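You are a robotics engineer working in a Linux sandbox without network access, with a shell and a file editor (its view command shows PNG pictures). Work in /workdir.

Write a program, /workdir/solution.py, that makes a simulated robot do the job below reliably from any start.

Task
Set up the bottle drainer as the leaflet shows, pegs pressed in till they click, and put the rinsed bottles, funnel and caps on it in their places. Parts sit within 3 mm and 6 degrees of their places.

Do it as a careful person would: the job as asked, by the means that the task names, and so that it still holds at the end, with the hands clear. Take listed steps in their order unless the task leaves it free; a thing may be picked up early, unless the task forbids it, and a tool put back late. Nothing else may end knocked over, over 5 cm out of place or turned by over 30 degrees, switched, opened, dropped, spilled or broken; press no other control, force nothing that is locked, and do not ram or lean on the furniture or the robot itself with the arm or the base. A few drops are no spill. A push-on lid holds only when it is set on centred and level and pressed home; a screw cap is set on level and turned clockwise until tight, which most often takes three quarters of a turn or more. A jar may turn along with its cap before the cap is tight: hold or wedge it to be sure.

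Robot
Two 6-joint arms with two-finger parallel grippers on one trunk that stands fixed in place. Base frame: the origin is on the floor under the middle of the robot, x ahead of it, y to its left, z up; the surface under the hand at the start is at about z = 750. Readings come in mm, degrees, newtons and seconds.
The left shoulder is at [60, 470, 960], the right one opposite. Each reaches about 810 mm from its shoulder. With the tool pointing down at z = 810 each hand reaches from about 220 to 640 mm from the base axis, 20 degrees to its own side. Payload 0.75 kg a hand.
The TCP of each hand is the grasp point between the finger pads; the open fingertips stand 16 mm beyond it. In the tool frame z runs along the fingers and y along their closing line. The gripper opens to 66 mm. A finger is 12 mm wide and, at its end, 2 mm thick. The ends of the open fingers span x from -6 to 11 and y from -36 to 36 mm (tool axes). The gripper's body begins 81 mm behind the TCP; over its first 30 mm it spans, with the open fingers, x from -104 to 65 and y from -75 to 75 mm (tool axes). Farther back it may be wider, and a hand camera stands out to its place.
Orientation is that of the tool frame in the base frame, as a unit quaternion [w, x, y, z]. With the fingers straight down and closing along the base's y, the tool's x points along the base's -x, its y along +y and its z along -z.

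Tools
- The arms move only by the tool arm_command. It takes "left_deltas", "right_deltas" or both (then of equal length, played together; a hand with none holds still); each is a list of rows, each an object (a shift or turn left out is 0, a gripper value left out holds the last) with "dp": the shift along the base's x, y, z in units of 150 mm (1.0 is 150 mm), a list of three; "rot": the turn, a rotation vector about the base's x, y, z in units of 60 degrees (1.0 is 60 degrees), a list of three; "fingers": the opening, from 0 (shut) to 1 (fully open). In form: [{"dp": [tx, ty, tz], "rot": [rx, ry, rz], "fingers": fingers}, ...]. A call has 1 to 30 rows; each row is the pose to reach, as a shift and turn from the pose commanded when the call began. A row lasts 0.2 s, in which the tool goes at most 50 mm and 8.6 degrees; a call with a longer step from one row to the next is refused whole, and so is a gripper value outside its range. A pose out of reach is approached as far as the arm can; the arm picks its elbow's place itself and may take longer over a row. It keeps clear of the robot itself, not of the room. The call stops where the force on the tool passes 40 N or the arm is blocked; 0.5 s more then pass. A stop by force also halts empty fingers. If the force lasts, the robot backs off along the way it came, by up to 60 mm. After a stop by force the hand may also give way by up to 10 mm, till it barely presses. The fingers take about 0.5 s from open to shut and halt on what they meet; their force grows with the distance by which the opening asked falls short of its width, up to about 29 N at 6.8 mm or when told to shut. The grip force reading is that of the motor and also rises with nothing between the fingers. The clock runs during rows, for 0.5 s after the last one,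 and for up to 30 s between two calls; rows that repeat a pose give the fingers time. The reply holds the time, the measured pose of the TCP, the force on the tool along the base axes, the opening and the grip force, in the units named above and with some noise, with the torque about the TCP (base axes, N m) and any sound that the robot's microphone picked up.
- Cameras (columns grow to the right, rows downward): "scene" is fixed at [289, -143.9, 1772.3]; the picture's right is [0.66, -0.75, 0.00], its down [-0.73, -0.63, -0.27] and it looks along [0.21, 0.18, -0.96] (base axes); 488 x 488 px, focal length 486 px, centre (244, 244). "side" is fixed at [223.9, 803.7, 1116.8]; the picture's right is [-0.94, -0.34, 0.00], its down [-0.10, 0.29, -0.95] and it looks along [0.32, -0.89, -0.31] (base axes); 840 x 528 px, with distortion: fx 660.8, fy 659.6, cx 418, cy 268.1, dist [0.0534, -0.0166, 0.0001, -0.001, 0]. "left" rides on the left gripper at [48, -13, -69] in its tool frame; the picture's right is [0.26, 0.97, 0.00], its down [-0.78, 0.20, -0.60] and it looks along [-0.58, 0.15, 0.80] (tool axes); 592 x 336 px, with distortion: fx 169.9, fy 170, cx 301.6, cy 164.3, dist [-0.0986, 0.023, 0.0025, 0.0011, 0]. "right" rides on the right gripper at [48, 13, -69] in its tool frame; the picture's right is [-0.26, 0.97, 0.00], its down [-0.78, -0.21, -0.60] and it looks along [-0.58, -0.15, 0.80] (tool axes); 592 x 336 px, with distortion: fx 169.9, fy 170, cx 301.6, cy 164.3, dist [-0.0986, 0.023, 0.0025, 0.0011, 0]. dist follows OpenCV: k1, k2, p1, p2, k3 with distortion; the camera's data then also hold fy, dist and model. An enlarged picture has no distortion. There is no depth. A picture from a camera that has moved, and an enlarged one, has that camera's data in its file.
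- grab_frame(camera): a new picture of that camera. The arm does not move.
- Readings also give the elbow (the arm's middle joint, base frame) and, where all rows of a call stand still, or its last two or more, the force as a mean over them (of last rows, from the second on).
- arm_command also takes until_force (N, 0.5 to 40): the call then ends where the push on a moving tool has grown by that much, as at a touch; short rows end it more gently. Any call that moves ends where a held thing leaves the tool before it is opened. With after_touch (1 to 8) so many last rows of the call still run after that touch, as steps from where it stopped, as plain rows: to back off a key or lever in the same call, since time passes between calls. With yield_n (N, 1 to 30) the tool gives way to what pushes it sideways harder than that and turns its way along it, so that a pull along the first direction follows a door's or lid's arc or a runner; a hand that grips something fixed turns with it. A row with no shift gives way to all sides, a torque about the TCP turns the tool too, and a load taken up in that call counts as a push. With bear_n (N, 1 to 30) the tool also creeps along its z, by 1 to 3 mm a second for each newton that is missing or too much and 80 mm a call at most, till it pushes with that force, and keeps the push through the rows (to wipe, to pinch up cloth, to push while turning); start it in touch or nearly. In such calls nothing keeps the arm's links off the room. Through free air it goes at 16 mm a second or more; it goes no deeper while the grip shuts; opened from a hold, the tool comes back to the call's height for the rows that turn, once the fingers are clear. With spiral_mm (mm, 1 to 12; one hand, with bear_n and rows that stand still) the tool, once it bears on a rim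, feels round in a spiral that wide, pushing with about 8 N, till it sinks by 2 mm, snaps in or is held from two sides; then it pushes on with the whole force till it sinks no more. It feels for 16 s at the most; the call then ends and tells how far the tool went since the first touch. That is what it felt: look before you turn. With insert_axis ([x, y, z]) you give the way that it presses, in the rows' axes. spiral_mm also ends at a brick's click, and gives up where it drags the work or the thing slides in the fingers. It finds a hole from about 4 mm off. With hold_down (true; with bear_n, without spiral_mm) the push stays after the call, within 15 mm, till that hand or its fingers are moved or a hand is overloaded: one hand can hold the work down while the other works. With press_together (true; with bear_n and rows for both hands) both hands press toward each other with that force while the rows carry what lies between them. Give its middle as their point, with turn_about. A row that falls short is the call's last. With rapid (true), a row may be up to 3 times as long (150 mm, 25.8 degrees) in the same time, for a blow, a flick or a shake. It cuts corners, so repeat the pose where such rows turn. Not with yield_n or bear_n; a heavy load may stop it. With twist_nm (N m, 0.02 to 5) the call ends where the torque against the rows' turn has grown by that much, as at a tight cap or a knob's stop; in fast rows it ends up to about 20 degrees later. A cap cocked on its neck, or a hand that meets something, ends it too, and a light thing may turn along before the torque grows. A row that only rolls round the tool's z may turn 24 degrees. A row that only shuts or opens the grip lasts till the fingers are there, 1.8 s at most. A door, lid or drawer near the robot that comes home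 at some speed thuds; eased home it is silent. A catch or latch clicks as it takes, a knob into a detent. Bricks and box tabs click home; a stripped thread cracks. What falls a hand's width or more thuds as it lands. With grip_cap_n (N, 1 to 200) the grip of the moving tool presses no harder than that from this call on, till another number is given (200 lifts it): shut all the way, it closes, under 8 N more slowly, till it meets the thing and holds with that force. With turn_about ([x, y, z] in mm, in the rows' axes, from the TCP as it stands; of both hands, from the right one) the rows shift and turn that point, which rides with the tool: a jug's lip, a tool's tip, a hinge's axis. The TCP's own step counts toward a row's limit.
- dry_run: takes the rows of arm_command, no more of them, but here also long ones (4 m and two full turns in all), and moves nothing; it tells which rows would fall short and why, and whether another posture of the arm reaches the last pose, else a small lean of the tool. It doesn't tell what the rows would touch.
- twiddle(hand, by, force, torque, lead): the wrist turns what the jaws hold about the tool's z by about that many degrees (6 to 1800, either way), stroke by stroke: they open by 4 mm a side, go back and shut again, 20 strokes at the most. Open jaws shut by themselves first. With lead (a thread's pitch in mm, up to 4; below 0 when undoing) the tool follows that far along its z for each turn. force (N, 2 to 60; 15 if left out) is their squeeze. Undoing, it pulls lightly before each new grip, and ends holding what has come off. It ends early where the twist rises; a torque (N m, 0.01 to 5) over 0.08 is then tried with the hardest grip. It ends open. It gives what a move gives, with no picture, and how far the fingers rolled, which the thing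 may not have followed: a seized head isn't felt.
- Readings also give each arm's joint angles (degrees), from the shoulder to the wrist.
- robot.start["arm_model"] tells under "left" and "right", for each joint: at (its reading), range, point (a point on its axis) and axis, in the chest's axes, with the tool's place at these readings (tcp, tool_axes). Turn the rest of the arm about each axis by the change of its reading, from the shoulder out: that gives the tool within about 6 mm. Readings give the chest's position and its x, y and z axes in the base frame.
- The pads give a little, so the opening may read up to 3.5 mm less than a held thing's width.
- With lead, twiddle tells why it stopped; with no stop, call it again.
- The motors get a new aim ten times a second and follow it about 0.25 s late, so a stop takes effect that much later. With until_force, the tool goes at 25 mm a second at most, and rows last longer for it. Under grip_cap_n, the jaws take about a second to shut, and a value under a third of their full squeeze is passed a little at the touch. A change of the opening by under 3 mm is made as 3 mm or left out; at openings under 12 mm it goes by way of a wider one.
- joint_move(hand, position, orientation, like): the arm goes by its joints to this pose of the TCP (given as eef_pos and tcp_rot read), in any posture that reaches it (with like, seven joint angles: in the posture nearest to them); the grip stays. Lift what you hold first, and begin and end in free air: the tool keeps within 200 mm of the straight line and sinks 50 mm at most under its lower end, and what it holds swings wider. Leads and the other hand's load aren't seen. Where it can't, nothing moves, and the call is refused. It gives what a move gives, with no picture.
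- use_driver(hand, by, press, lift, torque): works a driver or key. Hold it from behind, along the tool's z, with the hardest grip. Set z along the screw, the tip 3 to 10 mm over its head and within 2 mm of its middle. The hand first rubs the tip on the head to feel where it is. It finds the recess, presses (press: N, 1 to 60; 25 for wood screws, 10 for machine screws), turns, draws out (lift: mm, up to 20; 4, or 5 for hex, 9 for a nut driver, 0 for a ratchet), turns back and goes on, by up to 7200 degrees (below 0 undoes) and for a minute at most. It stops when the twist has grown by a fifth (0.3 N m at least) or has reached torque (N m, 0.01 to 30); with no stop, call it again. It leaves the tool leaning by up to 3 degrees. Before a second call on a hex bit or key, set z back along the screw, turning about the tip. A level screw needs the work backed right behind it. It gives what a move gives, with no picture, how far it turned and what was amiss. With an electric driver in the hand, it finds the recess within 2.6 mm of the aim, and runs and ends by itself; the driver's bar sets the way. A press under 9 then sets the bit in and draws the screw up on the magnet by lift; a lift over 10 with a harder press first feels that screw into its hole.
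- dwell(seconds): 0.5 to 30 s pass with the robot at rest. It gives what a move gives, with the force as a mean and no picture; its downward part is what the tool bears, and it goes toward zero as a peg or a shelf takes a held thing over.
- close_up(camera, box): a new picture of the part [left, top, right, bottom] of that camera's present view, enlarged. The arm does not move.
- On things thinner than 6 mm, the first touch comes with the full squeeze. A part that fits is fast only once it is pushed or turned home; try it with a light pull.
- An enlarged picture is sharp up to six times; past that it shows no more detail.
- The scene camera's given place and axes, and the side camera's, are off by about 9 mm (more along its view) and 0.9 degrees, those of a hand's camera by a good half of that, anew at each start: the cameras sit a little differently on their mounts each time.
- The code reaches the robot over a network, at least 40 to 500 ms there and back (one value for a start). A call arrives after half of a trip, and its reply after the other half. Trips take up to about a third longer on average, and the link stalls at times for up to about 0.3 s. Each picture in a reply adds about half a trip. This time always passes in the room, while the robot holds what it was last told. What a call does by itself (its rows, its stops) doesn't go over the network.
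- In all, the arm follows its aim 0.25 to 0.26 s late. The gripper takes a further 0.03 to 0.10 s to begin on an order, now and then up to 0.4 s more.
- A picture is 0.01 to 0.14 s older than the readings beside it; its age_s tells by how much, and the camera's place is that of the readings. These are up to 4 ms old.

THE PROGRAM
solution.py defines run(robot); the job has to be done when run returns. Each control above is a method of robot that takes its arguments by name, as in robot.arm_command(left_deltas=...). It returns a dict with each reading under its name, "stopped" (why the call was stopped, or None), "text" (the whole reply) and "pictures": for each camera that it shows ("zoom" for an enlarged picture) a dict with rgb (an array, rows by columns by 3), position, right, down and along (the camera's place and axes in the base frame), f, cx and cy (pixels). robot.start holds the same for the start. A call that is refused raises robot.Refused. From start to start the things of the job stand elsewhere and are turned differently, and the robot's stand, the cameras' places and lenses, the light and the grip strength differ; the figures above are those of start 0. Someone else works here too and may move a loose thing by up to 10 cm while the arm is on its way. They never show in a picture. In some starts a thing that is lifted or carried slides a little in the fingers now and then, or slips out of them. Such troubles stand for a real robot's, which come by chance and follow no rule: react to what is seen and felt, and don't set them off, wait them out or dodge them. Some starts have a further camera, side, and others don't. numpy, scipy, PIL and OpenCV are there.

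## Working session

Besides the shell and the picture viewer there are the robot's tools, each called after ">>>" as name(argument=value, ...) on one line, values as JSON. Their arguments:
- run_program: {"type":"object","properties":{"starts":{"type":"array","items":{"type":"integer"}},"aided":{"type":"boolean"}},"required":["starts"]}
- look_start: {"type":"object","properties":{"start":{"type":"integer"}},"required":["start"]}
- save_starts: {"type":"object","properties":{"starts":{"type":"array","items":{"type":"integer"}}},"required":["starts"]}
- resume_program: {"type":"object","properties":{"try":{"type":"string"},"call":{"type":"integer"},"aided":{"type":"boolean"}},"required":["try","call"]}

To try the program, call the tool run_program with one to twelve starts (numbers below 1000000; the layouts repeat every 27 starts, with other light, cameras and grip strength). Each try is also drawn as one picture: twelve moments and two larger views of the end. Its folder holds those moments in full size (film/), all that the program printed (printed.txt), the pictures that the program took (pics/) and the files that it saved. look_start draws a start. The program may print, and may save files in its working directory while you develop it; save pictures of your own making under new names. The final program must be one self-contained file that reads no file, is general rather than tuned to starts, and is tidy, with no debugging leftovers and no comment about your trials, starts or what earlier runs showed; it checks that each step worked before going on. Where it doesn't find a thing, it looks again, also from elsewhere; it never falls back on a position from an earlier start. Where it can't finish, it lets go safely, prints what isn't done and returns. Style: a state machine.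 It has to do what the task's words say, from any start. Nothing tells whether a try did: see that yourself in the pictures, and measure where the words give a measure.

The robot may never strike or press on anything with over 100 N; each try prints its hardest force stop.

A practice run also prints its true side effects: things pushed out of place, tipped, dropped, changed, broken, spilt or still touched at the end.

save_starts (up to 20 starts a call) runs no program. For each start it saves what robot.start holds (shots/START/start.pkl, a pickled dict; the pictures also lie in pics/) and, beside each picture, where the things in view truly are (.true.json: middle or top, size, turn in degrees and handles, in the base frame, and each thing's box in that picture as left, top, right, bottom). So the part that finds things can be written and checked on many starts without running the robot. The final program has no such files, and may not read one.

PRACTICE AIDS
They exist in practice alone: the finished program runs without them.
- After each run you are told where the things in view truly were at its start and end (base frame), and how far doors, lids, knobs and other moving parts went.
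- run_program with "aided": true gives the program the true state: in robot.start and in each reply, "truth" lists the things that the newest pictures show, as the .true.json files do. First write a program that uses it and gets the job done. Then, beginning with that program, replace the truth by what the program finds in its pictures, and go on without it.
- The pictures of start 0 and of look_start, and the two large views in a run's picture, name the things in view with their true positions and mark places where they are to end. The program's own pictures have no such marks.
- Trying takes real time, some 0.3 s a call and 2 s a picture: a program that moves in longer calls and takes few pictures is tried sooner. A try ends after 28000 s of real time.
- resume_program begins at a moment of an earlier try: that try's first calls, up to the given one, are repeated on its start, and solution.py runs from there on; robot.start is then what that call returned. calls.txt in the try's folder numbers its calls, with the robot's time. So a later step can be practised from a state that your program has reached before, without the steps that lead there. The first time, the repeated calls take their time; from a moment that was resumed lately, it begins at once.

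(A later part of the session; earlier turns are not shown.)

```bash
cd /workdir; cat src/g_job.py; cat dev/hooks.py dev/build.py
```

```text
# ---------------------------------------------------------------- the job

DOWN = np.array([0, 0, -12.0])
MOST_TRIES, MOST_TROUBLES = 8, 40
GENTLY = 14                             # N, the grip on soft things
WELL_SET, TOLERANCE = (2.2, 4), (3, 6)  # mm and degrees


class Job:
    """The state machine. Each state is a method that returns the next one."""

    def __init__(self, robot):
        self.arms = self.right, self.left = Arm(robot, 'right'), Arm(robot, 'left')
        self.right.partner, self.left.partner = self.left, self.right
        self.room = Room(leaflet())
        self.eyes = Eyes(robot, self.arms, self.room)
        self.thing = self.move = None
        self.calibrated = False
        self.troubles = self.reviews = 0

    # ---- what the states have in common

    def parking(self, arm):
        return arm.joints(shift(250, 590 * arm.side, 1090) @ aimed(0, 0))

    def way_to(self, arm, q, opening=None, ahead=()):
        """Waypoints to a posture; an idle hand makes room for it and for the postures ahead."""
        other = arm.partner
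        if not np.isfinite(q).all():
            raise Trouble(f'the {arm.name} arm cannot reach there')
        path, spare = route(self.room, arm, q, opening)
        near = min(gap_between(arm.balls(posture), other.balls()) for posture in (q, *ahead))
        if (spare < 0 or near < 30) and not other.held and np.abs(other.q - self.parking(other)).max() > 5:
            other.follow(route(self.room, other, self.parking(other))[0] + [self.parking(other)])
            path, spare = route(self.room, arm, q, opening)
        if spare < -20:
            raise Trouble(f'there is no free way for the {arm.name} arm')
        arm.trim, arm.bias = np.zeros(6), np.eye(4)
        return path

    def travel(self, arm, q, opening=None):
        if np.abs(q - arm.q).max() > 4:
            arm.follow(self.way_to(arm, q, opening) + [q], opening)

    def approach(self, arm, tool, goal, opening=None):
        """Travels to a pose and comes to rest there, ready to go on toward a goal."""
        path = self.way_to(arm, arm.joints(tool), opening, arm.joints(between(tool, goal, 2)))
        onward = at(goal) - at(tool)
        arm.settle(tool, 15 * onward / norm(onward), rounds=1, path=path, opening=opening)

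    def station(self, worker, ways, points):
        """Puts the idle hand's camera where it sees some points from the side, clear of the working hand."""
        watcher = worker.partner
        for q in outposts(self.room, worker, ways, points)[:8]:
            if np.abs(q - watcher.q).max() < 4:
                return
            path, spare = route(self.room, watcher, q, OPEN)
            if spare >= 0:
                return watcher.follow(path + [q] * 3, OPEN)
        watcher.follow(route(self.room, watcher, self.parking(watcher))[0] + [self.parking(watcher)])

    def grasp(self, move, guess, giver=None):
        """Looks at the thing from close by and closes the fingers on it."""
        arm, thing, eyes = move.arm, self.thing, self.eyes
        tool = guess @ move.grip
        self.approach(arm, tool @ shift(0, 0, -STANDOFF * (2 if giver else 1)), tool, roomy(thing.shape))
        if giver:
            arm.steer(giver.load() @ move.grip @ shift(0, 0, -STANDOFF), 10)
            views = [eyes.look(hand.name, around(thing.shape, giver.load(), 12)) for hand in (giver, arm)]
            fit = eyes.fit(views, thing, giver.load(), IN_HAND, 8, ARMS_APART)
        else:
            views = [eyes.look(arm.name, around(thing.shape, guess, 12))]
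            fit = eyes.fit(views, thing, guess, RESTING)
            fit = fit if fit.support > .6 else eyes.fit(views, thing, guess, LEANING, 9)
        if fit.support < .5:
            raise Trouble(f'the {thing.name} is not where it was')
        tool = fit.far @ move.grip
        arm.steer(tool @ shift(0, 0, -30))
        arm.steer(tool)
        self.close_on(arm, fit.far, move.grip)

    def close_on(self, arm, pose, grip):
        """Closes the fingers, which brings the thing to the middle between them."""
        thing = self.thing
        arm.close(GENTLY if thing.shape.soft else 200)
        if not arm.holds(thing.shape):
            raise Trouble(f'the fingers did not close on the {thing.name}')
        arm.held, arm.grip = thing, inv(arm.tool()) @ pose
        arm.grip[Y, 3] -= at(arm.grip @ shift(0, 0, at(grip @ shift(1.5, 0, 6))[Z]))[Y]

    def release(self, arm, distance=STANDOFF):
        arm.open(loose(arm.held.shape), rows=2)
        arm.held = None
        arm.glide(-distance * arm.tool()[:3, Z])

    def place(self):
        """The pose that the thing is to have, as the working arm meets it."""
        return self.move.arm.bias @ self.room.deck @ self.thing.place

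    def over_place(self, height):
        """The tool's pose with the held thing at some height over its place."""
        grip, turns = inv(self.move.arm.grip), self.thing.shape.turns
        turn = turns[np.argmin(norm(untwist(turns @ grip @ inv(self.move.grip))[:, 3:]))]
        return shift(0, 0, height) @ self.place() @ turn @ grip

    def offset(self, mark=0.0):
        """Where a point on the held thing's axis is, from where it belongs."""
        return at(inv(self.place() @ shift(0, 0, mark)) @ self.move.arm.load() @ shift(0, 0, mark))

    def measure(self):
        """Finds where the deck is and how the thing sits in the fingers; tells by how much it has slid."""
        arm, thing = self.move.arm, self.thing
        if not arm.holds(thing.shape):
            raise Trouble(f'the {thing.name} has left the fingers')
        fit = self.eyes.compare(arm, thing, arm.load(), IN_HAND)
        if fit.support < .5:
            raise Trouble(f'the {thing.name} is not to be made out in the fingers')
        slide = norm(carry(fit.pose, thing.shape.corners) - carry(arm.load(), thing.shape.corners)).max()
        arm.grip = inv(arm.tool()) @ fit.pose
        return slide

    def centre(self, height, mark, within):
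        """Brings a point on the held thing's axis over its place, till the pictures confirm it."""
        arm = self.move.arm
        for leeway in (1, 1, 1.3, 1.6, 2):
            miss = change(arm.tool(), self.over_place(height))
            if norm(miss[:3]) > 3.5 or norm(miss[3:]) > 1.2:
                arm.steer(self.over_place(height), 4)
            arm.creep(self.over_place(height), at(arm.grip @ shift(0, 0, mark)), .6 * within)
            if self.measure() < 2.5 * leeway and norm(self.offset(mark)[:2]) < within * leeway:
                return
        raise Trouble(f'the {self.thing.name} does not come to rest over its place')

    # ---- the states

    def start(self):
        for arm in self.arms:
            arm.rest_at(arm.q - [0, 12, 0, 0, 0, 0])
            arm.follow([self.parking(arm) - [0, 12, 0, 0, 0, 0], self.parking(arm)], OPEN)
        return self.survey

    def survey(self):
        """Finds the drainer, the trays and the parts in the scene camera's pictures."""
        if self.room.deck is not None:
            for arm in self.arms:
                self.travel(arm, self.parking(arm))
        if not self.eyes.find_drainer():
            raise Trouble('the drainer is not to be seen')
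        self.eyes.find_parts()
        return self.choose if self.calibrated else self.calibrate

    def calibrate(self):
        """Each hand's camera looks at the deck from several postures, which shows its arm's errors."""
        eyes, room, sightings, deck = self.eyes, self.room, [], self.room.deck
        for arm in self.arms:
            q, _ = lookouts(room, arm, at(deck), (230, 290, 360), 42)
            count = 0
            for posture in telling_postures(arm, q, deck, 6):
                arm.follow(self.way_to(arm, posture) + [posture] * 3, OPEN)
                doubt = 18 if count > 1 else 45
                view = eyes.look(arm.name, around(DRAINER, deck, doubt))
                fit = eyes.search_deck(view, at(deck), (doubt + 10,) * 2, yaw(deck) + np.arange(-8, 9, 4),
                                       [20, 20, 15, 4, 4, 5])
                if fit.support > .6:
                    doubts = inv(fit.information[:6, :6]) + np.diag([.3, .3, .3, .05, .05, .05]) ** 2
                    sightings.append((arm, arm.q, inv(view.pose) @ fit.pose, np.linalg.cholesky(inv(doubts)).T))
                    deck, misses = fit_errors(self.arms, sightings, deck)
                    count += 1
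            if count < 4 or (misses > 4).sum() > 1:
                raise Trouble(f'the {arm.name} camera did not see the drainer well')
            if arm is self.right:
                self.travel(arm, self.parking(arm))
        correction = deck @ inv(room.deck)
        eyes.scene = correction @ eyes.scene
        room.move(correction)
        self.calibrated = True
        return self.draw_near if room.deck[X, 3] > 550 else self.choose

    def draw_near(self):
        """Pulls a drainer that stands at the end of the arms' reach a little nearer, by its front wall."""
        arm, room = self.right, self.room
        tilts, rolls = grid([15, 22, 30, 38, 45], [0, 180]).T
        tools = shift(np.outer(8.5 * np.sin(np.radians(tilts)) - 5.5, [0, 0, 1])) @ aimed(90, tilts, rolls)
        tools = room.deck @ shift(-93, 0, 0) @ tools @ shift(-1.5, 0, -16)
        tool = tools[np.argmin(strain(arm.joints(shift(0, 0, LIFT) @ tools)) + tilts / 100)]
        self.approach(arm, shift(0, 0, LIFT) @ tool, tool, 26)
        arm.settle(shift(0, 0, LIFT) @ tool, DOWN)
        arm.steer(tool)
        arm.close()
        arm.glide(-44 * room.deck[:3, X], pace=4)
        arm.ease()
        arm.open(26)
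        arm.glide([0, 0, LIFT])
        return self.survey

    def choose(self):
        """Goes on with the first part of the leaflet that is not in its place."""
        for arm in self.arms:
            if arm.held:
                self.thing, self.move = arm.held, Move(0, arm, inv(arm.grip))
                return self.align if arm.held.tries < MOST_TRIES else self.put_back
        due = [thing for thing in self.room.things if not thing.done and thing.tries < MOST_TRIES
               and (thing.base is None or thing.base.done)]
        self.thing = due[0] if due else None
        if self.thing is None:
            return self.review
        if self.thing.seat is None:
            self.room.allot(self.thing)
        return self.fetch

    def fetch(self):
        thing, room = self.thing, self.room
        if room.pose(thing) is None:
            raise Trouble(f'the {thing.name} is not to be seen')
        self.move, passing = room.fetching(self.arms, thing)
        arm, lift = self.move.arm, LIFT if thing.seat is None else hover_height(thing) + 8
        self.grasp(self.move, room.pose(thing))
        thing.home, thing.pose, thing.seat, thing.slot = arm.load(), None, None, None
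        arm.glide([0, 0, lift])
        if not passing:
            return self.align
        return self.relay if thing.shape is FUNNEL else self.hand_over

    def hand_over(self):
        """One hand gives the thing to the other in the air."""
        thing, giver = self.thing, self.move.arm
        first = Move(0, giver, inv(giver.grip))
        finals = self.room.final_grips(giver.partner, thing)
        pose, second = self.room.meeting(thing, first, second_grips(thing.shape, first, finals)[:6] if finals else [])
        q = giver.joints(pose @ first.grip)
        giver.follow(self.way_to(giver, q) + [q] * 3)
        self.grasp(second, giver.load(), giver)
        self.move = second
        self.release(giver, 2 * STANDOFF)
        return self.align

    def relay(self):
        """One hand leaves the thing on the table for the other."""
        arm = self.move.arm
        self.put_down(self.room.relay(self.thing, Move(0, arm, inv(arm.grip)),
                                      self.room.final_grips(arm.partner, self.thing)))
        return self.fetch

    def put_down(self, tool):
        arm = self.move.arm
        self.approach(arm, shift(0, 0, LIFT) @ tool, tool)
        arm.settle(shift(0, 0, LIFT) @ tool, DOWN)
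        arm.steer(tool)
        self.thing.pose = arm.load()
        self.release(arm)

    def put_back(self):
        """Returns a thing that cannot be set to where it came from."""
        arm, thing = self.move.arm, self.thing
        move = self.room.takes(arm, thing, inv(arm.grip)[None], thing.home)[0]
        self.put_down(thing.home @ move.grip)
        return self.choose

    def align(self):
        """Brings the held thing to rest straight over its place."""
        arm, thing, room = self.move.arm, self.thing, self.room
        self.move, hover = room.sets(arm, thing, inv(arm.grip)[None])[0], hover_height(thing)
        if not np.isfinite(self.move.cost):
            return self.relay if thing.shape is FUNNEL else self.hand_over
        ways = np.array([self.over_place(height) for height in (hover + 12, hover / 2, self.move.drop)])
        self.approach(arm, ways[0], ways[-1])
        self.station(arm, ways, carry(ways @ arm.grip, np.outer(np.linspace(0, thing.shape.top, 4), [0, 0, 1])))
        self.measure()
        fits_in = thing.shape.kind in ('peg', 'rail')
        self.centre(hover, thing.shape.corners[:, Z].min(), 1.0 if fits_in else 2.0)
        return {'peg': self.press, 'rail': self.lay}.get(thing.shape.kind, self.lower)

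    def press(self):
        """Presses a peg home, till it is heard to snap in."""
        arm, thing = self.move.arm, self.thing
        arm.sounds, point = '', at(self.place())
        aims = arm.commands(arm.line(arm.tool(), self.over_place(4), 3))
        arm.push(np.r_[aims, aims[[-1] * 3]], point, [0] * len(aims) + [2, 3, 3])
        entered = self.offset()[Z] < 9.5
        for forces in ([6, 8, 10, 12, 12], [14, 16, 16], [18, 20, 22, 22]) if entered else ():
            if 'snap' not in arm.sounds:
                arm.push(aims[-1], point, forces)
        arm.ease()
        if 'snap' not in arm.sounds:
            raise Trouble(f'the {thing.name} did not snap in')
        thing.seat, thing.done = thing.place, True
        self.release(arm)
        return self.choose

    def lay(self):
        """Lets the rail down into its trough, and wiggles it in where it catches on the edge."""
        arm, thing, point = self.move.arm, self.thing, at(self.place())
        aims = arm.commands(arm.line(arm.tool(), self.over_place(0), 3))
        arm.push(np.r_[aims, aims[[-1] * 3]], point, [0] * len(aims) + [1, 2, 2])
        phase = np.linspace(0, 2 * np.pi, 17)[1:, None]
        wiggle = np.sin(phase * [2, 0, 1, 0, 0, 3]) * [.6, 0, .7, 0, 0, .9]
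        for size in (.7, 1.2):
            if self.offset()[Z] > 1.5:
                arm.push(aims[-1] + size * wiggle, point, [2] * len(wiggle))
        seated = self.offset()[Z] < 1.5
        arm.ease()
        if not seated:
            raise Trouble(f'the {thing.name} did not go down into its trough')
        return self.let_go

    def lower(self):
        """Brings a bottle, the funnel or a cap down over its peg or stud."""
        arm, thing = self.move.arm, self.thing
        hover, end = hover_height(thing), self.move.drop
        for height in (hover - 24, end + 40, end + 12) if thing.shape is not CAP else ():
            if end < height < self.offset()[Z] - 2:
                arm.steer(self.over_place(height))
                if thing.shape.kind == 'bottle' and height == hover - 24:
                    self.measure()
                if self.offset()[Z] > height + 7 or norm(self.offset()[:2]) > 7:
                    raise Trouble(f'the {thing.name} did not go down over its peg')
        return self.set_down

    def set_down(self):
        """The last millimetres: nothing guides a bottle or a cap, so it is centred by sight."""
        arm, thing, end = self.move.arm, self.thing, self.move.drop
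        if thing.shape is not FUNNEL:
            self.centre(3, thing.shape.top, 1.0)
        if self.offset()[Z] > end + 4:
            arm.steer(self.over_place(end + 1.5))
        if self.offset()[Z] > end + 7:
            raise Trouble(f'the {thing.name} did not go down into its place')
        return self.let_go

    def let_go(self):
        arm, thing = self.move.arm, self.thing
        thing.seat = thing.place @ level(inv(self.place()) @ arm.load(), 0)
        self.release(arm)
        return self.check

    def check(self):
        """Looks at how the thing sits, now that it is let go."""
        arm, thing, room = self.move.arm, self.thing, self.room
        fit = self.eyes.compare(arm, thing, arm.bias @ room.pose(thing), SEATED)
        if fit.support < .4:
            thing.seat = None
            raise Trouble(f'the {thing.name} is not in its place')
        thing.seat = inv(arm.bias @ room.deck) @ fit.pose
        thing.done = all(np.less(thing.miss(), WELL_SET if thing.shape.soft and thing.tries < 3 else TOLERANCE))
        thing.tries += not thing.done
        near = thing.shape.soft and thing.miss()[0] < 14 and thing.tries < MOST_TRIES
        return self.adjust if near and not thing.done else self.choose

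    def adjust(self):
        """Takes a bottle or cap that sits askew once more, without lifting it off its peg or stud."""
        arm, thing = self.move.arm, self.thing
        pose, grip = arm.bias @ self.room.pose(thing), inv(arm.grip)
        arm.steer(pose @ grip @ shift(0, 0, -28))
        arm.steer(pose @ grip)
        self.close_on(arm, pose, grip)
        thing.seat = None
        arm.glide([0, 0, 6], 3)
        self.measure()
        return self.set_down

    def review(self):
        return self.finish

    def recover(self):
        """After a step that failed: frees the hands, then looks anew."""
        self.troubles += 1
        if self.thing:
            self.thing.tries += 1
        for arm in self.arms:
            if arm.held and (not arm.holds(arm.held.shape) or arm.held is self.move.arm.held and arm is not self.move.arm):
                arm.held = None
            if not arm.held and arm.opening < OPEN - 3:
                arm.open(min(OPEN, arm.opening + 16))
                arm.glide(-STANDOFF * arm.tool()[:3, Z])
        if self.troubles >= MOST_TROUBLES:
            return self.finish
        for arm in self.arms:
            if arm.held:
                self.thing, self.move = arm.held, Move(0, arm, inv(arm.grip))
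                found, offset = self.eyes.find_drainer(), self.offset()
                if norm(offset[:2]) < 60 and offset[Z] < hover_height(self.thing) + 10:
                    arm.glide([0, 0, hover_height(self.thing) + 15 - offset[Z]])
                return self.choose if found else self.survey
        if self.room.deck is not None:
            self.eyes.find_drainer()
        return self.survey

    def finish(self):
        for arm in self.arms:
            self.travel(arm, self.parking(arm))
        undone = [thing.name for thing in self.room.things if not thing.done]
        print('Not done: ' + ', '.join(undone) if undone else 'The drainer is set up and loaded.')


def run(robot):
    job = Job(robot)
    state = job.start
    while state:
        try:
            state = state()
        except (Trouble, robot.Refused) as trouble:
            print(f'{state.__name__}: {trouble}')
            state = job.recover if job.troubles < MOST_TROUBLES + 3 else None
# ---- development hooks
import pickle,time,traceback,os
np.set_printoptions(precision=2,suppress=True,linewidth=200)
class G: fits=[]; views=[]; calls=[]; job=None; t=0; n=0; truth={}; resume=None; lines=[]; summary=[]; most=12; loud=False
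class Spy:
    def __init__(s,r): s.r=r; s.start=r.start; s.Refused=r.Refused
    def __getattr__(s,name):
        def call(**kw):
            G.n+=1; r=getattr(s.r,name)(**kw); G.t=r.get('time',G.t)
            if r.get('truth'): G.truth=r['truth']
            if name in('arm_command','joint_move'):
                extra=[l for l in r['text'].split('\n') if not l.startswith(('left','right','time','chest'))]
                if any(extra): say('  reply:',' | '.join(extra))
            else: G.pic=r.get('pictures')
            return r
        return call
def say(*a):
    G.lines.append('[%d %.0f] '%(G.n,G.t)+' '.join(map(str,a)))
    if G.loud or os.environ.get('LOUD'): print(G.lines[-1],flush=True)
_look=Eyes.look
def look(s,camera,*a,**k):
    v=_look(s,camera,*a,**k); v.id=len(G.views)
    G.views.append(dict(n=G.n,camera=camera,jpg=cv2.imencode('.png',v.raw)[1],lens=v.lens,q={h:x.q.copy() for h,x in s.arms.items()},opening={h:x.opening for h,x in s.arms.items()},truth=G.truth,pose=v.pose.copy()))
    return v
Eyes.look=look
_fit=Fit.__init__
def fit(s,views,shape,colour,guess,spread,about=None,reach=6.,play=(.01,.01),squeeze=np.eye(4)):
    _fit(s,views,shape,colour,guess,spread,about,reach,play,squeeze)
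    name=[k for k,v in globals().items() if v is shape][0]
    G.fits.append(dict(n=G.n,views=[(v.id,v.pose.copy(),cv2.imencode('.png',v.hidden)[1],G.job.eyes.white[v.camera].copy()) for v in views],shape=name,colour=colour,guess=guess,spread=spread,about=about,reach=reach,play=play,squeeze=squeeze,far=s.far,pose=s.pose,support=s.support,seen=s.seen))
    say('    fit#%d'%(len(G.fits)-1),name,colour,[v.camera for v in views],'sup %.2f/%d'%(s.support,s.seen),s.step[:6].round(1),s.step[6:].round(1) if play[0]>.1 else '')
Fit.__init__=fit
_send=Arm.send
def send(s,path,opening=None,**k):
    a0=s.aim.copy(); _send(s,path,opening,**k)
    G.calls.append(dict(n=G.n,t=G.t,h=s.name,path=np.array(path),a0=a0,aim=s.aim.copy(),q=s.q.copy(),way=s.way.copy(),trim=s.trim.copy(),opening=s.opening,held=s.held and s.held.name,F=s.reply[s.name+'_ft_force'],M=s.reply[s.name+'_wrist_torque'],who=traceback.extract_stack()[-2].name))
Arm.send=send
_settle=Arm.settle
def settle(s,tool,*a,**k):
    n=G.n; _settle(s,tool,*a,**k); say('    settle',s.name,G.n-n,'err',change(tool,s.tool()),'q',s.q.round(0))
Arm.settle=settle
def state_of(j):
    mv=j.move and (j.move.cost,j.move.arm.name,j.move.grip,j.move.drop)
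    return dict(arms={a.name:{k:getattr(a,k) for k in('errors','mount','aim','way','trim','grip','bias')}|{'held':a.held and a.held.name} for a in j.arms},
      deck=j.room.deck,centre=j.room.centre,solids={k:[(s.pose,s.half,s.radius) for s in getattr(j.room,k)] for k in('furniture','trays')},
      things={t.name:(t.pose,t.seat,t.slot,t.done,t.tries) for t in j.room.things},scene=j.eyes.scene,white=dict(j.eyes.white),thing=j.thing and j.thing.name,move=mv,
      extra={k:v for k,v in vars(j).items() if isinstance(v,(np.ndarray,float,int))})
def restore(j,st):
    for a in j.arms:
        d=dict(st['arms'][a.name]); h=d.pop('held'); vars(a).update(d); a.held=h and thing(h)
    j.room.deck=st['deck']; j.room.centre=st['centre']; j.eyes.scene=st['scene']; j.eyes.white=st['white']; vars(j).update(st['extra'])
    for k,v in st['solids'].items(): setattr(j.room,k,[Solid(*s) for s in v])
    for t in j.room.things: t.pose,t.seat,t.slot,t.done,t.tries=(lambda v:v[:2]+v[-3:])(st["things"][t.name])
    j.thing=st['thing'] and thing(st['thing']); m=st['move']; j.move=m and Move(m[0],getattr(j,m[1]),m[2],m[3])
STATES={}
def mark(name):
    STATES[G.n]=pickle.loads(pickle.dumps(dict(state_of(G.job),state=name)))
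def dump(): pickle.dump(dict(views=G.views,fits=G.fits,calls=G.calls,states=STATES),open('log.pkl','wb'))
def thing(name): return [t for t in G.job.room.things if t.name==name][0]
def desc(g):
    z=g[:3,Z]; p=at(g@shift(1.5,0,6)); return 'h%.0f tilt%.0f head%.0f roll%d'%(p[Z],np.degrees(np.arccos(-z[Z])),np.degrees(np.arctan2(z[Y],z[X])),0 if g[Z,X]<=0 else 180)
def machine(j,stop=None):
    state=getattr(j,G.resume[1]['state']) if G.resume else j.start
    while state:
        name=state.__name__; mark(name)
        if stop and stop(j,name): break
        if name!='choose': say('==',name,j.thing and j.thing.name,j.move and name not in('fetch','survey') and j.move.arm.name+' '+desc(j.move.grip) or '','cpu %.0f'%time.process_time())
        try: state=state()
        except (Trouble,j.left.robot.Refused) as trouble:
            say('TROUBLE',name,j.thing and j.thing.name,trouble); G.summary.append(f'{G.n} {name} {j.thing and j.thing.name}: {trouble}')
            state=j.recover if j.troubles<G.most else None
        if name=='check' and j.thing.seat is not None:
            say('  seat',untwist(inv(j.thing.place)@j.thing.seat),'miss',np.array(j.thing.miss()))
            if not j.thing.done: G.summary.append(f'{G.n} redo {j.thing.name} {np.array(j.thing.miss())}')
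        if name=='survey': say('  found',' '.join(t.name+str(carry(t.pose,[t.shape.middle])[0].round().astype(int)) if t.pose is not None else t.name+'?' for t in j.room.things if t.seat is None and t.slot is None))
        if name=='calibrate': say('  errors',j.right.errors,j.left.errors,'deck',at(j.room.deck),yaw(j.room.deck))
def dev(body):
    def run(robot):
        spy=Spy(robot)
        if G.resume:
            G.n=G.resume[0]; spy.start=dict(spy.dwell(seconds=.5)); spy.start['pictures']={c:spy.grab_frame(camera=c)['pictures'][c] for c in('scene','left','right')}
        G.job=Job(spy)
        if G.resume: restore(G.job,G.resume[1])
        try: body(G.job)
        except Exception: traceback.print_exc(file=__import__('sys').stdout); G.summary.append(traceback.format_exc()[-400:])
        finally:
            dump(); open('trace.txt','w').write('\n'.join(G.lines)+'\n')
            print('SUMMARY done %d/18;'%sum(t.done for t in G.job.room.things),' | '.join(G.summary)[:1500])
    return run
_measure=Job.measure
def measure(j):
    r=_measure(j); a=j.move.arm; say('  measure slide %.1f'%r,'offset',j.offset().round(1),'top',j.offset(j.thing.shape.top)[:2].round(1),'turn',change(j.over_place(0),a.tool())[3:].round(1),'bias',change(a.load(),a.bias@a.load()).round(1)); return r
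Job.measure=measure
_steer=Arm.steer
def steer(s,tool,*a,**k): _steer(s,tool,*a,**k); say('    steer',s.name,'err',change(tool,s.tool()))
Arm.steer=steer
_push=Arm.push
def push(s,aims,point,forces): _push(s,aims,point,forces); say('    push',forces[-1],'offset',G.job.offset(),'F',s.reply[s.name+'_ft_force'])
Arm.push=push
_close=Arm.close
def close(s,*a,**k):
    _close(s,*a,**k); say('    gripped',s.name,s.opening,'N',s.reply[s.name+'_finger_force'])
Arm.close=close
_creep=Arm.creep
def creep(s,tool,point,*a,**k):
    n=G.n; e=lambda:change(tool@shift(point),s.tool()@shift(point)); e0=e(); _creep(s,tool,point,*a,**k); say('    creep',G.n-n,e0[:3].round(1),'->',e().round(1))
Arm.creep=creep
"""python build.py [dev files...] [@RUN:CALL]  -> solution.py"""
import sys,glob,pickle,base64,zlib
src=''.join(open(f).read() for f in sorted(glob.glob('/workdir/src/[a-z]_*.py')))
for f in sys.argv[1:]:
    if f[0]=='@':
        run,call=f[1:].split(':'); L=pickle.load(open(glob.glob(f'/workdir/runs/{run}*')[0]+'/log.pkl','rb'))
        src+=f'\nG.resume=({int(call)},pickle.loads(__import__("zlib").decompress(__import__("base64").b64decode({base64.b64encode(zlib.compress(pickle.dumps(L["states"][int(call)])))!r}))))\n'
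    else: src+='\n\n'+open('/workdir/dev/'+f).read()
open('/workdir/solution.py','w').write(src.rstrip()+'\n'); compile(src,'solution.py','exec'); print(len(src.splitlines()),'lines')
```

```bash
cd /workdir; cat dev/all.py; cat dev/sim.py; cat dev/plan3.py; cat dev/logv.py; cat dev/fin.py
```

```text
run=dev(machine)
"""Kinematic stand-in for the simulator, for logic tests: python sim.py START (runs ../solution.py)"""
import sys,os,pickle,numpy as np,cv2,time
sys.path.insert(0,'/workdir/dev')
from fake import *
COL=dict(teal=(.25,.6,.61),green=(.33,.56,.29),orange=(.9,.5,.25),pink=(.85,.53,.62),purple=(.51,.37,.65),yellow=(.9,.75,.25),red=(.5,.17,.15),white=(1,1,1),grey=(.5,.5,.52))
class Refused(Exception): pass
class Sim:
    Refused=Refused
    def __init__(s,start,events=()):
        st=load(start); s.start=st; s.rng=np.random.default_rng(start); s.room=Room(leaflet()); tr=truth(start)
        for k in range(27,2000000,27):
            if len(tr)>=16: break
        fill(s.room,tr); s.t=0; s.n=0; s.events=dict(events)
        f=[t for t in s.room.things if t.name=='funnel'][0].pose
        for t in s.room.things:
            if t.pose is None:
                off={'pink':(-8,149,17),'green':(-8,74,17),'yellow':(-163,149,15.5),'orange':(-163,74,15.5),'purple':(-163,-1,15.5)}.get(t.colour)
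                rail=s.room.things[3].pose
                t.pose=f@shift(*off)@spin(Y,-90)@shift(0,0,-t.shape.top/2) if off else max([rail@shift(-66,y,0) for y in(96,48,0,-48,-96)],key=lambda p:min([norm(at(p)-at(o.pose)) for o in s.room.things if o.shape is CAP and o.pose is not None]+[99]))
        s.tray=level(s.room.things[3].pose,TRAY_RIM)@shift(-7,0,0); s.dark=level(f,TRAY_RIM)@shift(-78,75,0); s.holder=level(s.room.things[3].pose,770)@shift(62,0,0)
        s.arms={h:Arm(s,h) for h in('left','right')}
        for a in s.arms.values(): a.errors=s.rng.normal(size=15)*ARM_FREEDOM*.6; a.cmd=a.shoulder@links(a.q)[-1]
        s.scene=camera_pose(st['pictures']['scene'])@twist(s.rng.normal(size=6)*[4,4,7,.5,.5,.5]); s.clicked=set(); s.deckgrip=None
    def reply(s,stopped=None,text=''):
        r=dict(stopped=stopped,time=s.t,text=text)
        for h,a in s.arms.items():
            T=a.shoulder@links(a.q)[-1]
            r.update({h+'_eef_pos':list(at(T)+s.rng.normal(size=3)*.1),h+'_tcp_rot':list(np.roll(Rotation.from_matrix(T[:3,:3]).as_quat(),1).round(3)),h+'_opening':a.opening,h+'_joint angles':list(np.insert(a.q*[-a.side,1,1,-a.side,1,-a.side],2,0).round(1)),h+'_ft_force':[0,0,0],h+'_wrist_torque':[0,0,0],h+'_finger_force':0})
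        return r
    def step(s,a,T,fingers):
        qc=angles(inv(a.shoulder)@T); text=''
        if not np.isfinite(qc).all(): print('SIM out of reach',a.name); return ''
        sg,bd=give(a.q); mid=qc+sg; q=np.clip(a.q,mid-bd*.9,mid+bd*.9); t=a.held
        if t and t.shape.kind in('peg','rail'):
            rel=lambda q: at(inv(s.room.deck@t.place)@a.tool(q)@a.grip)
            if norm(rel(a.q)[:2])<6 and rel(q)[Z]<0:
                deep=-rel(q)[Z]; q=a.q+(q-a.q)*0; q=a.joints(shift(0,0,-rel(a.q)[Z]+.01)@a.tool())
                if deep>14 and t.shape.kind=='peg' and t.name not in s.clicked: s.clicked.add(t.name); text='heard: snap'; print('SIM click',t.name,rel(q))
        a.q=q
        if s.deckgrip and s.deckgrip[0] is a: s.room.deck=level(a.tool()@s.deckgrip[1],DECK)
        if t: t.pose=a.tool()@a.grip
        if fingers is not None:
            want=fingers*OPEN
            if (t and want>t.shape.width):
                a.held=None
                if not any(b.held is t for b in s.arms.values()): s.land(t)
            if s.deckgrip and s.deckgrip[0] is a and want>10: s.deckgrip=None
            if not a.held and want<a.opening:
                for o in s.room.things:
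                    p=at(inv(s.room.pose(o))@a.tool()@shift(1.5,0,6))
                    if norm(p[:2])<7 and 0<p[Z]<o.shape.top+2 and want<o.shape.width<a.opening+1:
                        o.pose,o.seat=s.room.pose(o),None; a.held,a.grip=o,inv(a.tool())@o.pose; print('SIM grasp',o.name,p)
                p=at(inv(s.room.deck)@a.tool()@shift(1.5,0,12))
                if abs(p[X]+93)<6 and p[Z]<5 and want<10: s.deckgrip=(a,inv(a.tool())@s.room.deck)
            a.opening=a.held.shape.width-1.5 if a.held else 9 if s.deckgrip and s.deckgrip[0] is a else want
        g=clearances(s.room.solids(*[b.held for b in s.arms.values()]),a.balls(load=False,opening=a.opening+3)).min()
        o=gap_between(s.arms['left'].balls(load=False),s.arms['right'].balls(load=False))
        if (g<-1 and not s.deckgrip) or o<2: print('SIM COLLISION',a.name,s.n,round(g,1),round(o,1),at(a.tool()))
        return text
    def land(s,t):
        for o in s.room.things:
            rel=inv(s.room.deck@o.place)@t.pose
            if o.shape is t.shape and norm(at(rel)[:2])<6 and at(rel)[Z]<60 and rel[Z,Z]>.9:
                t.seat=o.place@level(rel,0); print('SIM set',t.name,at(rel),'yaw %.1f tilt %.1f'%(yaw(rel),np.degrees(np.arccos(rel[Z,Z])))); return
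        c=carry(t.pose,[t.shape.middle])[0]; R=attitudes(t.shape,TABLE)[0] if t.shape.kind!='peg' else shift(0,0,TABLE+6.5)@spin(Z,40)@spin(Y,-90)
        m=carry(R,[t.shape.middle])[0]; t.pose=shift(c[X]-m[X],c[Y]-m[Y],0)@R; print('SIM dropped',t.name,c)
    def arm_command(s,**k):
        h='left' if 'left_deltas' in k else 'right'; a=s.arms[h]; rows=k[h+'_deltas']; C=last=a.cmd; text=''; s.n+=1
        assert 1<=len(rows)<=30
        for r in rows:
            T=moved(C,np.r_[np.array(r['dp'])*150,np.array(r['rot'])*60]); d=change(last,T); last=T
            assert norm(d[:3])<=50 and norm(d[3:])<=8.6,d
            text+=s.step(a,T,r.get('fingers')); s.t+=.2
        a.cmd=T; s.t+=.8
        if s.n in s.events: s.events[s.n](s)
        return s.reply(text=text)
    def joint_move(s,hand,position,orientation,like):
        a=s.arms[hand]; T=shift(position); T[:3,:3]=Rotation.from_quat(np.roll(orientation,-1)).as_matrix(); a.cmd=T; s.step(a,T,None); s.t+=2.5; return s.reply()
    def render(s,cam,box):
        p={k:v for k,v in s.start['pictures'][cam].items() if k not in('dist','rgb')}; H,W=s.start['pictures'][cam]['rgb'].shape[:2]
        if box is not None:
            assert box[0]>=0 and box[1]>=0 and box[2]<=W and box[3]<=H,box
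            z=W/(box[2]-box[0]); p.update(f=p['f']*z,fy=p['f']*z,cx=(p['cx']-box[0])*z,cy=(p['cy']-box[1])*z)
        big=dict(p,f=p['f']*2,fy=p.get('fy',p['f'])*2,cx=p['cx']*2,cy=p['cy']*2,rgb=np.zeros((2*H,2*W,3),np.uint8))
        v=View(big,s.scene if cam=='scene' else s.arms[cam].camera(),1); im=v.raw; im[:]=np.array([.65,.44,.19])*210
        def hull(P,c):
            u,d=v.project(P)
            if (d>12).sum()>2: cv2.fillConvexPoly(im,cv2.convexHull(np.round(u[d>12]*16).astype(np.int32)),tuple(np.array(c)*210.),shift=4)
        D=s.room.deck; hull(carry(s.tray,PARTS_TRAY.corners),(.35,.48,.73)); hull(carry(s.dark,BOTTLE_TRAY.corners),(.25,.25,.26)); hull(carry(s.holder,HOLDER.corners),(.25,.25,.26))
        hull(carry(D,np.r_[DRAINER.corners,DRAINER.corners-[0,0,25]]),(.5,.44,.4)); hull(carry(D,DRAINER.corners),(1,1,1)); a=np.arange(48)*np.pi/24; ring=np.c_[np.cos(a),np.sin(a),0*a]
        for h in HOLES:
            for r,c in((10.2,.45),(8,1),(4.4,.3)): hull(carry(D,h+r*ring),(c,)*3)
        for y in np.outer([1,-1],[27.8,41,54.2]).ravel(): hull(carry(D,grid(np.linspace(-39,87,20),[y-2,y+2],[0])),(.68,)*3)
        items=[(carry(s.room.pose(t),pc.corners),COL[t.colour] if t.shape is not CAP or cam=='scene' else(.8,.8,.8),t.shape is RAIL) for t in s.room.things for pc in t.shape.pieces]
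        sph=grid([-1,0,1],[-1,0,1],[-1,0,1]); sph=sph[norm(sph)>0]; sph/=norm(sph)[:,None]
        items+=[(b[:3]+b[3]*sph,(.2,.2,.2),False) for x in s.arms.values() for b in x.balls(load=False) if norm(b[:3]-at(v.pose))>b[3]+25]
        for P,c,low in sorted(items,key=lambda i:-norm(i[0].mean(0)-at(v.pose))-150*i[2]): hull(P,c)
        p['rgb']=np.clip(cv2.GaussianBlur(cv2.resize(im,(W,H),interpolation=cv2.INTER_AREA),(0,0),.7)+s.rng.normal(size=(H,W,3))*2,0,255).astype(np.uint8); s.t+=.4; s.n+=1
        return p
    def grab_frame(s,camera): return dict(pictures={camera:s.render(camera,None)})
    def close_up(s,camera,box): return dict(pictures={'zoom':s.render(camera,box)})
if __name__=='__main__':
    import importlib.util
    os.makedirs('/tmp/simrun',exist_ok=True); os.chdir('/tmp/simrun')
    spec=importlib.util.spec_from_file_location('solution','/workdir/solution.py'); m=importlib.util.module_from_spec(spec); spec.loader.exec_module(m)
    s=Sim(int(sys.argv[1])); t=time.time(); m.run(s)
    print('SIM end: time %.0f calls %d cpu %.0f; unplaced'%(s.t,s.n,time.time()-t),[t.name for t in s.room.things if t.seat is None])
    if '-e' in sys.argv:
        for a in s.arms.values(): print(a.name,a.errors)
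"""plans every layout from the truth; prints costs"""
from plan2 import *
from fake import *
import multiprocessing as mp
def setup(s):
    r=Stub(); r.start=load(s); j=Job(r); tr=truth(s); fill(j.room,tr); R=j.room
    f=[t for t in R.things if t.name=='funnel'][0].pose; rail=R.things[3].pose
    for t in R.things:
        if t.pose is None:
            off={'pink':(-8,149,17),'green':(-8,74,17),'yellow':(-163,149,15.5),'orange':(-163,74,15.5),'purple':(-163,-1,15.5)}.get(t.colour)
            t.pose=f@shift(*off)@spin(Y,-90)@shift(0,0,-t.shape.top/2) if off else max([rail@shift(-66,y,0) for y in(96,48,0,-48,-96)],key=lambda p:min([norm(at(p)-at(o.pose)) for o in R.things if o.shape is CAP and o.pose is not None]+[99]))
    if R.deck[0,3]>550: R.deck=R.deck@shift(-38,0,0)
    for a in j.arms: a.q=j.parking(a)
    return j
def one(s):
    j=setup(s); R=j.room; out=[]; t0=time.time()
    for t in R.things:
        R.allot(t)
        try: m,p=R.fetching(j.arms,t); out.append('%.0f%s%s'%(m.cost,m.arm.name[0],'+'*int(p)))
        except Trouble: out.append('XX')
        t.seat,t.pose,t.slot=t.place,None,None
    return '%2d (%3.0f,%4.0f) '%(s,*at(R.deck)[:2])+' '.join('%-4s'%o for o in out)+' %.0fs'%(time.time()-t0)
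if __name__=='__main__':
    print(' '*14+' '.join('%-4s'%(t.name[:1]+t.name.split()[1][:1] if 'peg' in t.name else t.name.replace('cap ','')[:4]) for t in leaflet()))
    with mp.Pool(2) as p: print('\n'.join(p.map(one,[int(a) for a in sys.argv[1:]] or range(27),1)))
"""python logv.py RUN f82 f85 v30 ... : draws fits (f) or plain views (v) of a run's log into v/log.png"""
from lib import *
def getlog(run):
    d=glob.glob(f'/workdir/runs/{run}*')[0] if not os.path.isdir(run) else run
    return pickle.load(open(d+'/log.pkl','rb'))
def mkview(L,i,pose=None,hidden=None,white=(212,212,192)):
    d=L['views'][i]; v=View.__new__(View); v.raw=cv2.imdecode(d['jpg'],1); v.lens=d['lens']; v.pose=d['pose'] if pose is None else pose
    v.rgb=(v.raw/np.asarray(white)).astype(np.float32); v.size=np.array(v.raw.shape[1::-1]); v.camera=d['camera']
    v.hidden=np.zeros(v.raw.shape[:2],np.uint8) if hidden is None else cv2.imdecode(hidden,0); return v
def fitviews(L,k): return [mkview(L,*x) for x in L['fits'][k]['views']]
def crop(im,v,shape,pose,scale,m=25):
    u,d=v.project(carry(pose,shape.corners)); u=u[d>12]*scale
    if not len(u): return im
    lo=np.clip(u.min(0)-m*scale,0,np.array(im.shape[1::-1])-20).astype(int); hi=np.maximum(np.clip(u.max(0)+m*scale,0,im.shape[1::-1]).astype(int),lo+20); return im[lo[1]:hi[1],lo[0]:hi[0]]
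def fitsize(im,W=640,H=480):
    s=min(W/im.shape[1],H/im.shape[0]); return cv2.resize(im,None,fx=s,fy=s,interpolation=cv2.INTER_AREA if s<1 else cv2.INTER_CUBIC)
def dots(im,v,shape,pose,scale,col):
    P,n=outline(v,shape,pose,True)
    if len(P):
        for u in (v.project(carry(pose,P))[0]+.5)*scale-.5: cv2.circle(im,(int(round(u[0])),int(round(u[1]))),0 if scale<2 else 1,col,-1)
def show(v,shape,poses,label='',whole=False,W=640,H=480):
    u,d=v.project(carry(poses[0][0],shape.corners)); u=np.clip(u[d>12],0,v.size)
    ext=v.size if whole or not len(u) else np.minimum(np.ptp(u,axis=0)+50,v.size); s=min(W/ext[0],H/ext[1],4)
    im=draw(v,[],s)
    for p,c in poses: dots(im,v,shape,p,s,c)
    if not whole: im=crop(im,v,shape,poses[0][0],s)
    im=np.ascontiguousarray(im[:H,:W]); cv2.putText(im,label,(3,14),0,.5,(255,255,0),1); return im
if __name__=='__main__':
    L=getlog(sys.argv[1]); ims=[]; args=[a for a in sys.argv[2:] if a[0]!='-']; n=2 if len(args)<=3 else 3; W,H=(640,440) if n==2 else (500,380)
    for a in args:
        k=int(a[1:])
        if a[0] in 'fF':
            f=L['fits'][k]; sh=globals()[f['shape']]
            for v in fitviews(L,k): ims.append(show(v,sh,[(f['pose'],(255,0,0))]+([(f['guess'],(0,0,255))] if '-g' in sys.argv else []),f'{a} {v.camera} {f["support"]:.2f}',a[0]=='F',W,H))
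        else:
            v=mkview(L,k); im=fitsize(draw(v,[]),W,H); cv2.putText(im,f'{a} n{L["views"][k]["n"]} {v.camera}',(3,14),0,.5,(255,255,0),1); ims.append(im)
    save('/workdir/v/log.png',tile(ims,min(n,len(ims)))); print(len(L['views']),'views',len(L['fits']),'fits')
"""python fin.py RUN: true offsets of the placed things at the end (aided runs), with the program's own estimate"""
from logv import *
def places(room_deck):
    return {t.name:room_deck@t.place@shift(0,0,t.shape.middle[Z]) for t in leaflet()}
def rel(tr):
    d=[t for t in tr if t['name']=='bottle drainer'][0]; D=shift(*d['centre'][:2],DECK)@spin(Z,d['yaw']+90); P=places(D); out={}
    for t in tr:
        key={'long peg':'long peg','rinsed cap':'cap ','cap rail':'cap rail','small funnel':'funnel'}.get(t['name'],t['name'][7:])
        c=[(norm(at(p)[:2]-t['centre'][:2]),n) for n,p in P.items() if key in n and (key!='cap ' or 'rail' not in n) and t is not d]
        if c and min(c)[0]<15:
            n=min(c)[1]; o=at(inv(P[n])@shift(t['centre'])); out[n]=(o,min(t['tilt'],180-t['tilt']),(t['yaw']-d['yaw']+90)%180-90)
    return out
if __name__=='__main__':
  for d in sorted(glob.glob(f'/workdir/runs/{sys.argv[1]}*'),key=lambda d:int(d.split('start')[1])):
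    L=getlog(d); tr=[v['truth'] for v in L['views'] if v['camera']=='scene' and v['truth'] and v['truth'][0]['name']=='bottle drainer'][-1]
    st=L['states'][max(L['states'])]['things']; T={t.name:t for t in leaflet()}; s=''
    for n,(o,tilt,turn) in rel(tr).items():
        s+=f' | {n[:2] if "peg" in n else n.split()[0][:3]+n[4:5]*("cap" in n)} {o[0]:.1f},{o[1]:.1f} t{tilt}'
        if st[n][1] is not None and 'peg' not in n:
            e=inv(T[n].place)@st[n][1]; m=carry(e,[T[n].shape.middle])[0]
            s+=f' ({m[0]:.1f},{m[1]:.1f} t{np.degrees(np.arccos(min(1,e[2,2]))):.0f})'+(f' y{turn:.0f}({(yaw(e)+90)%180-90:.0f})' if 'bottle' in n else '')
    print(d.split('start')[1],s)
```

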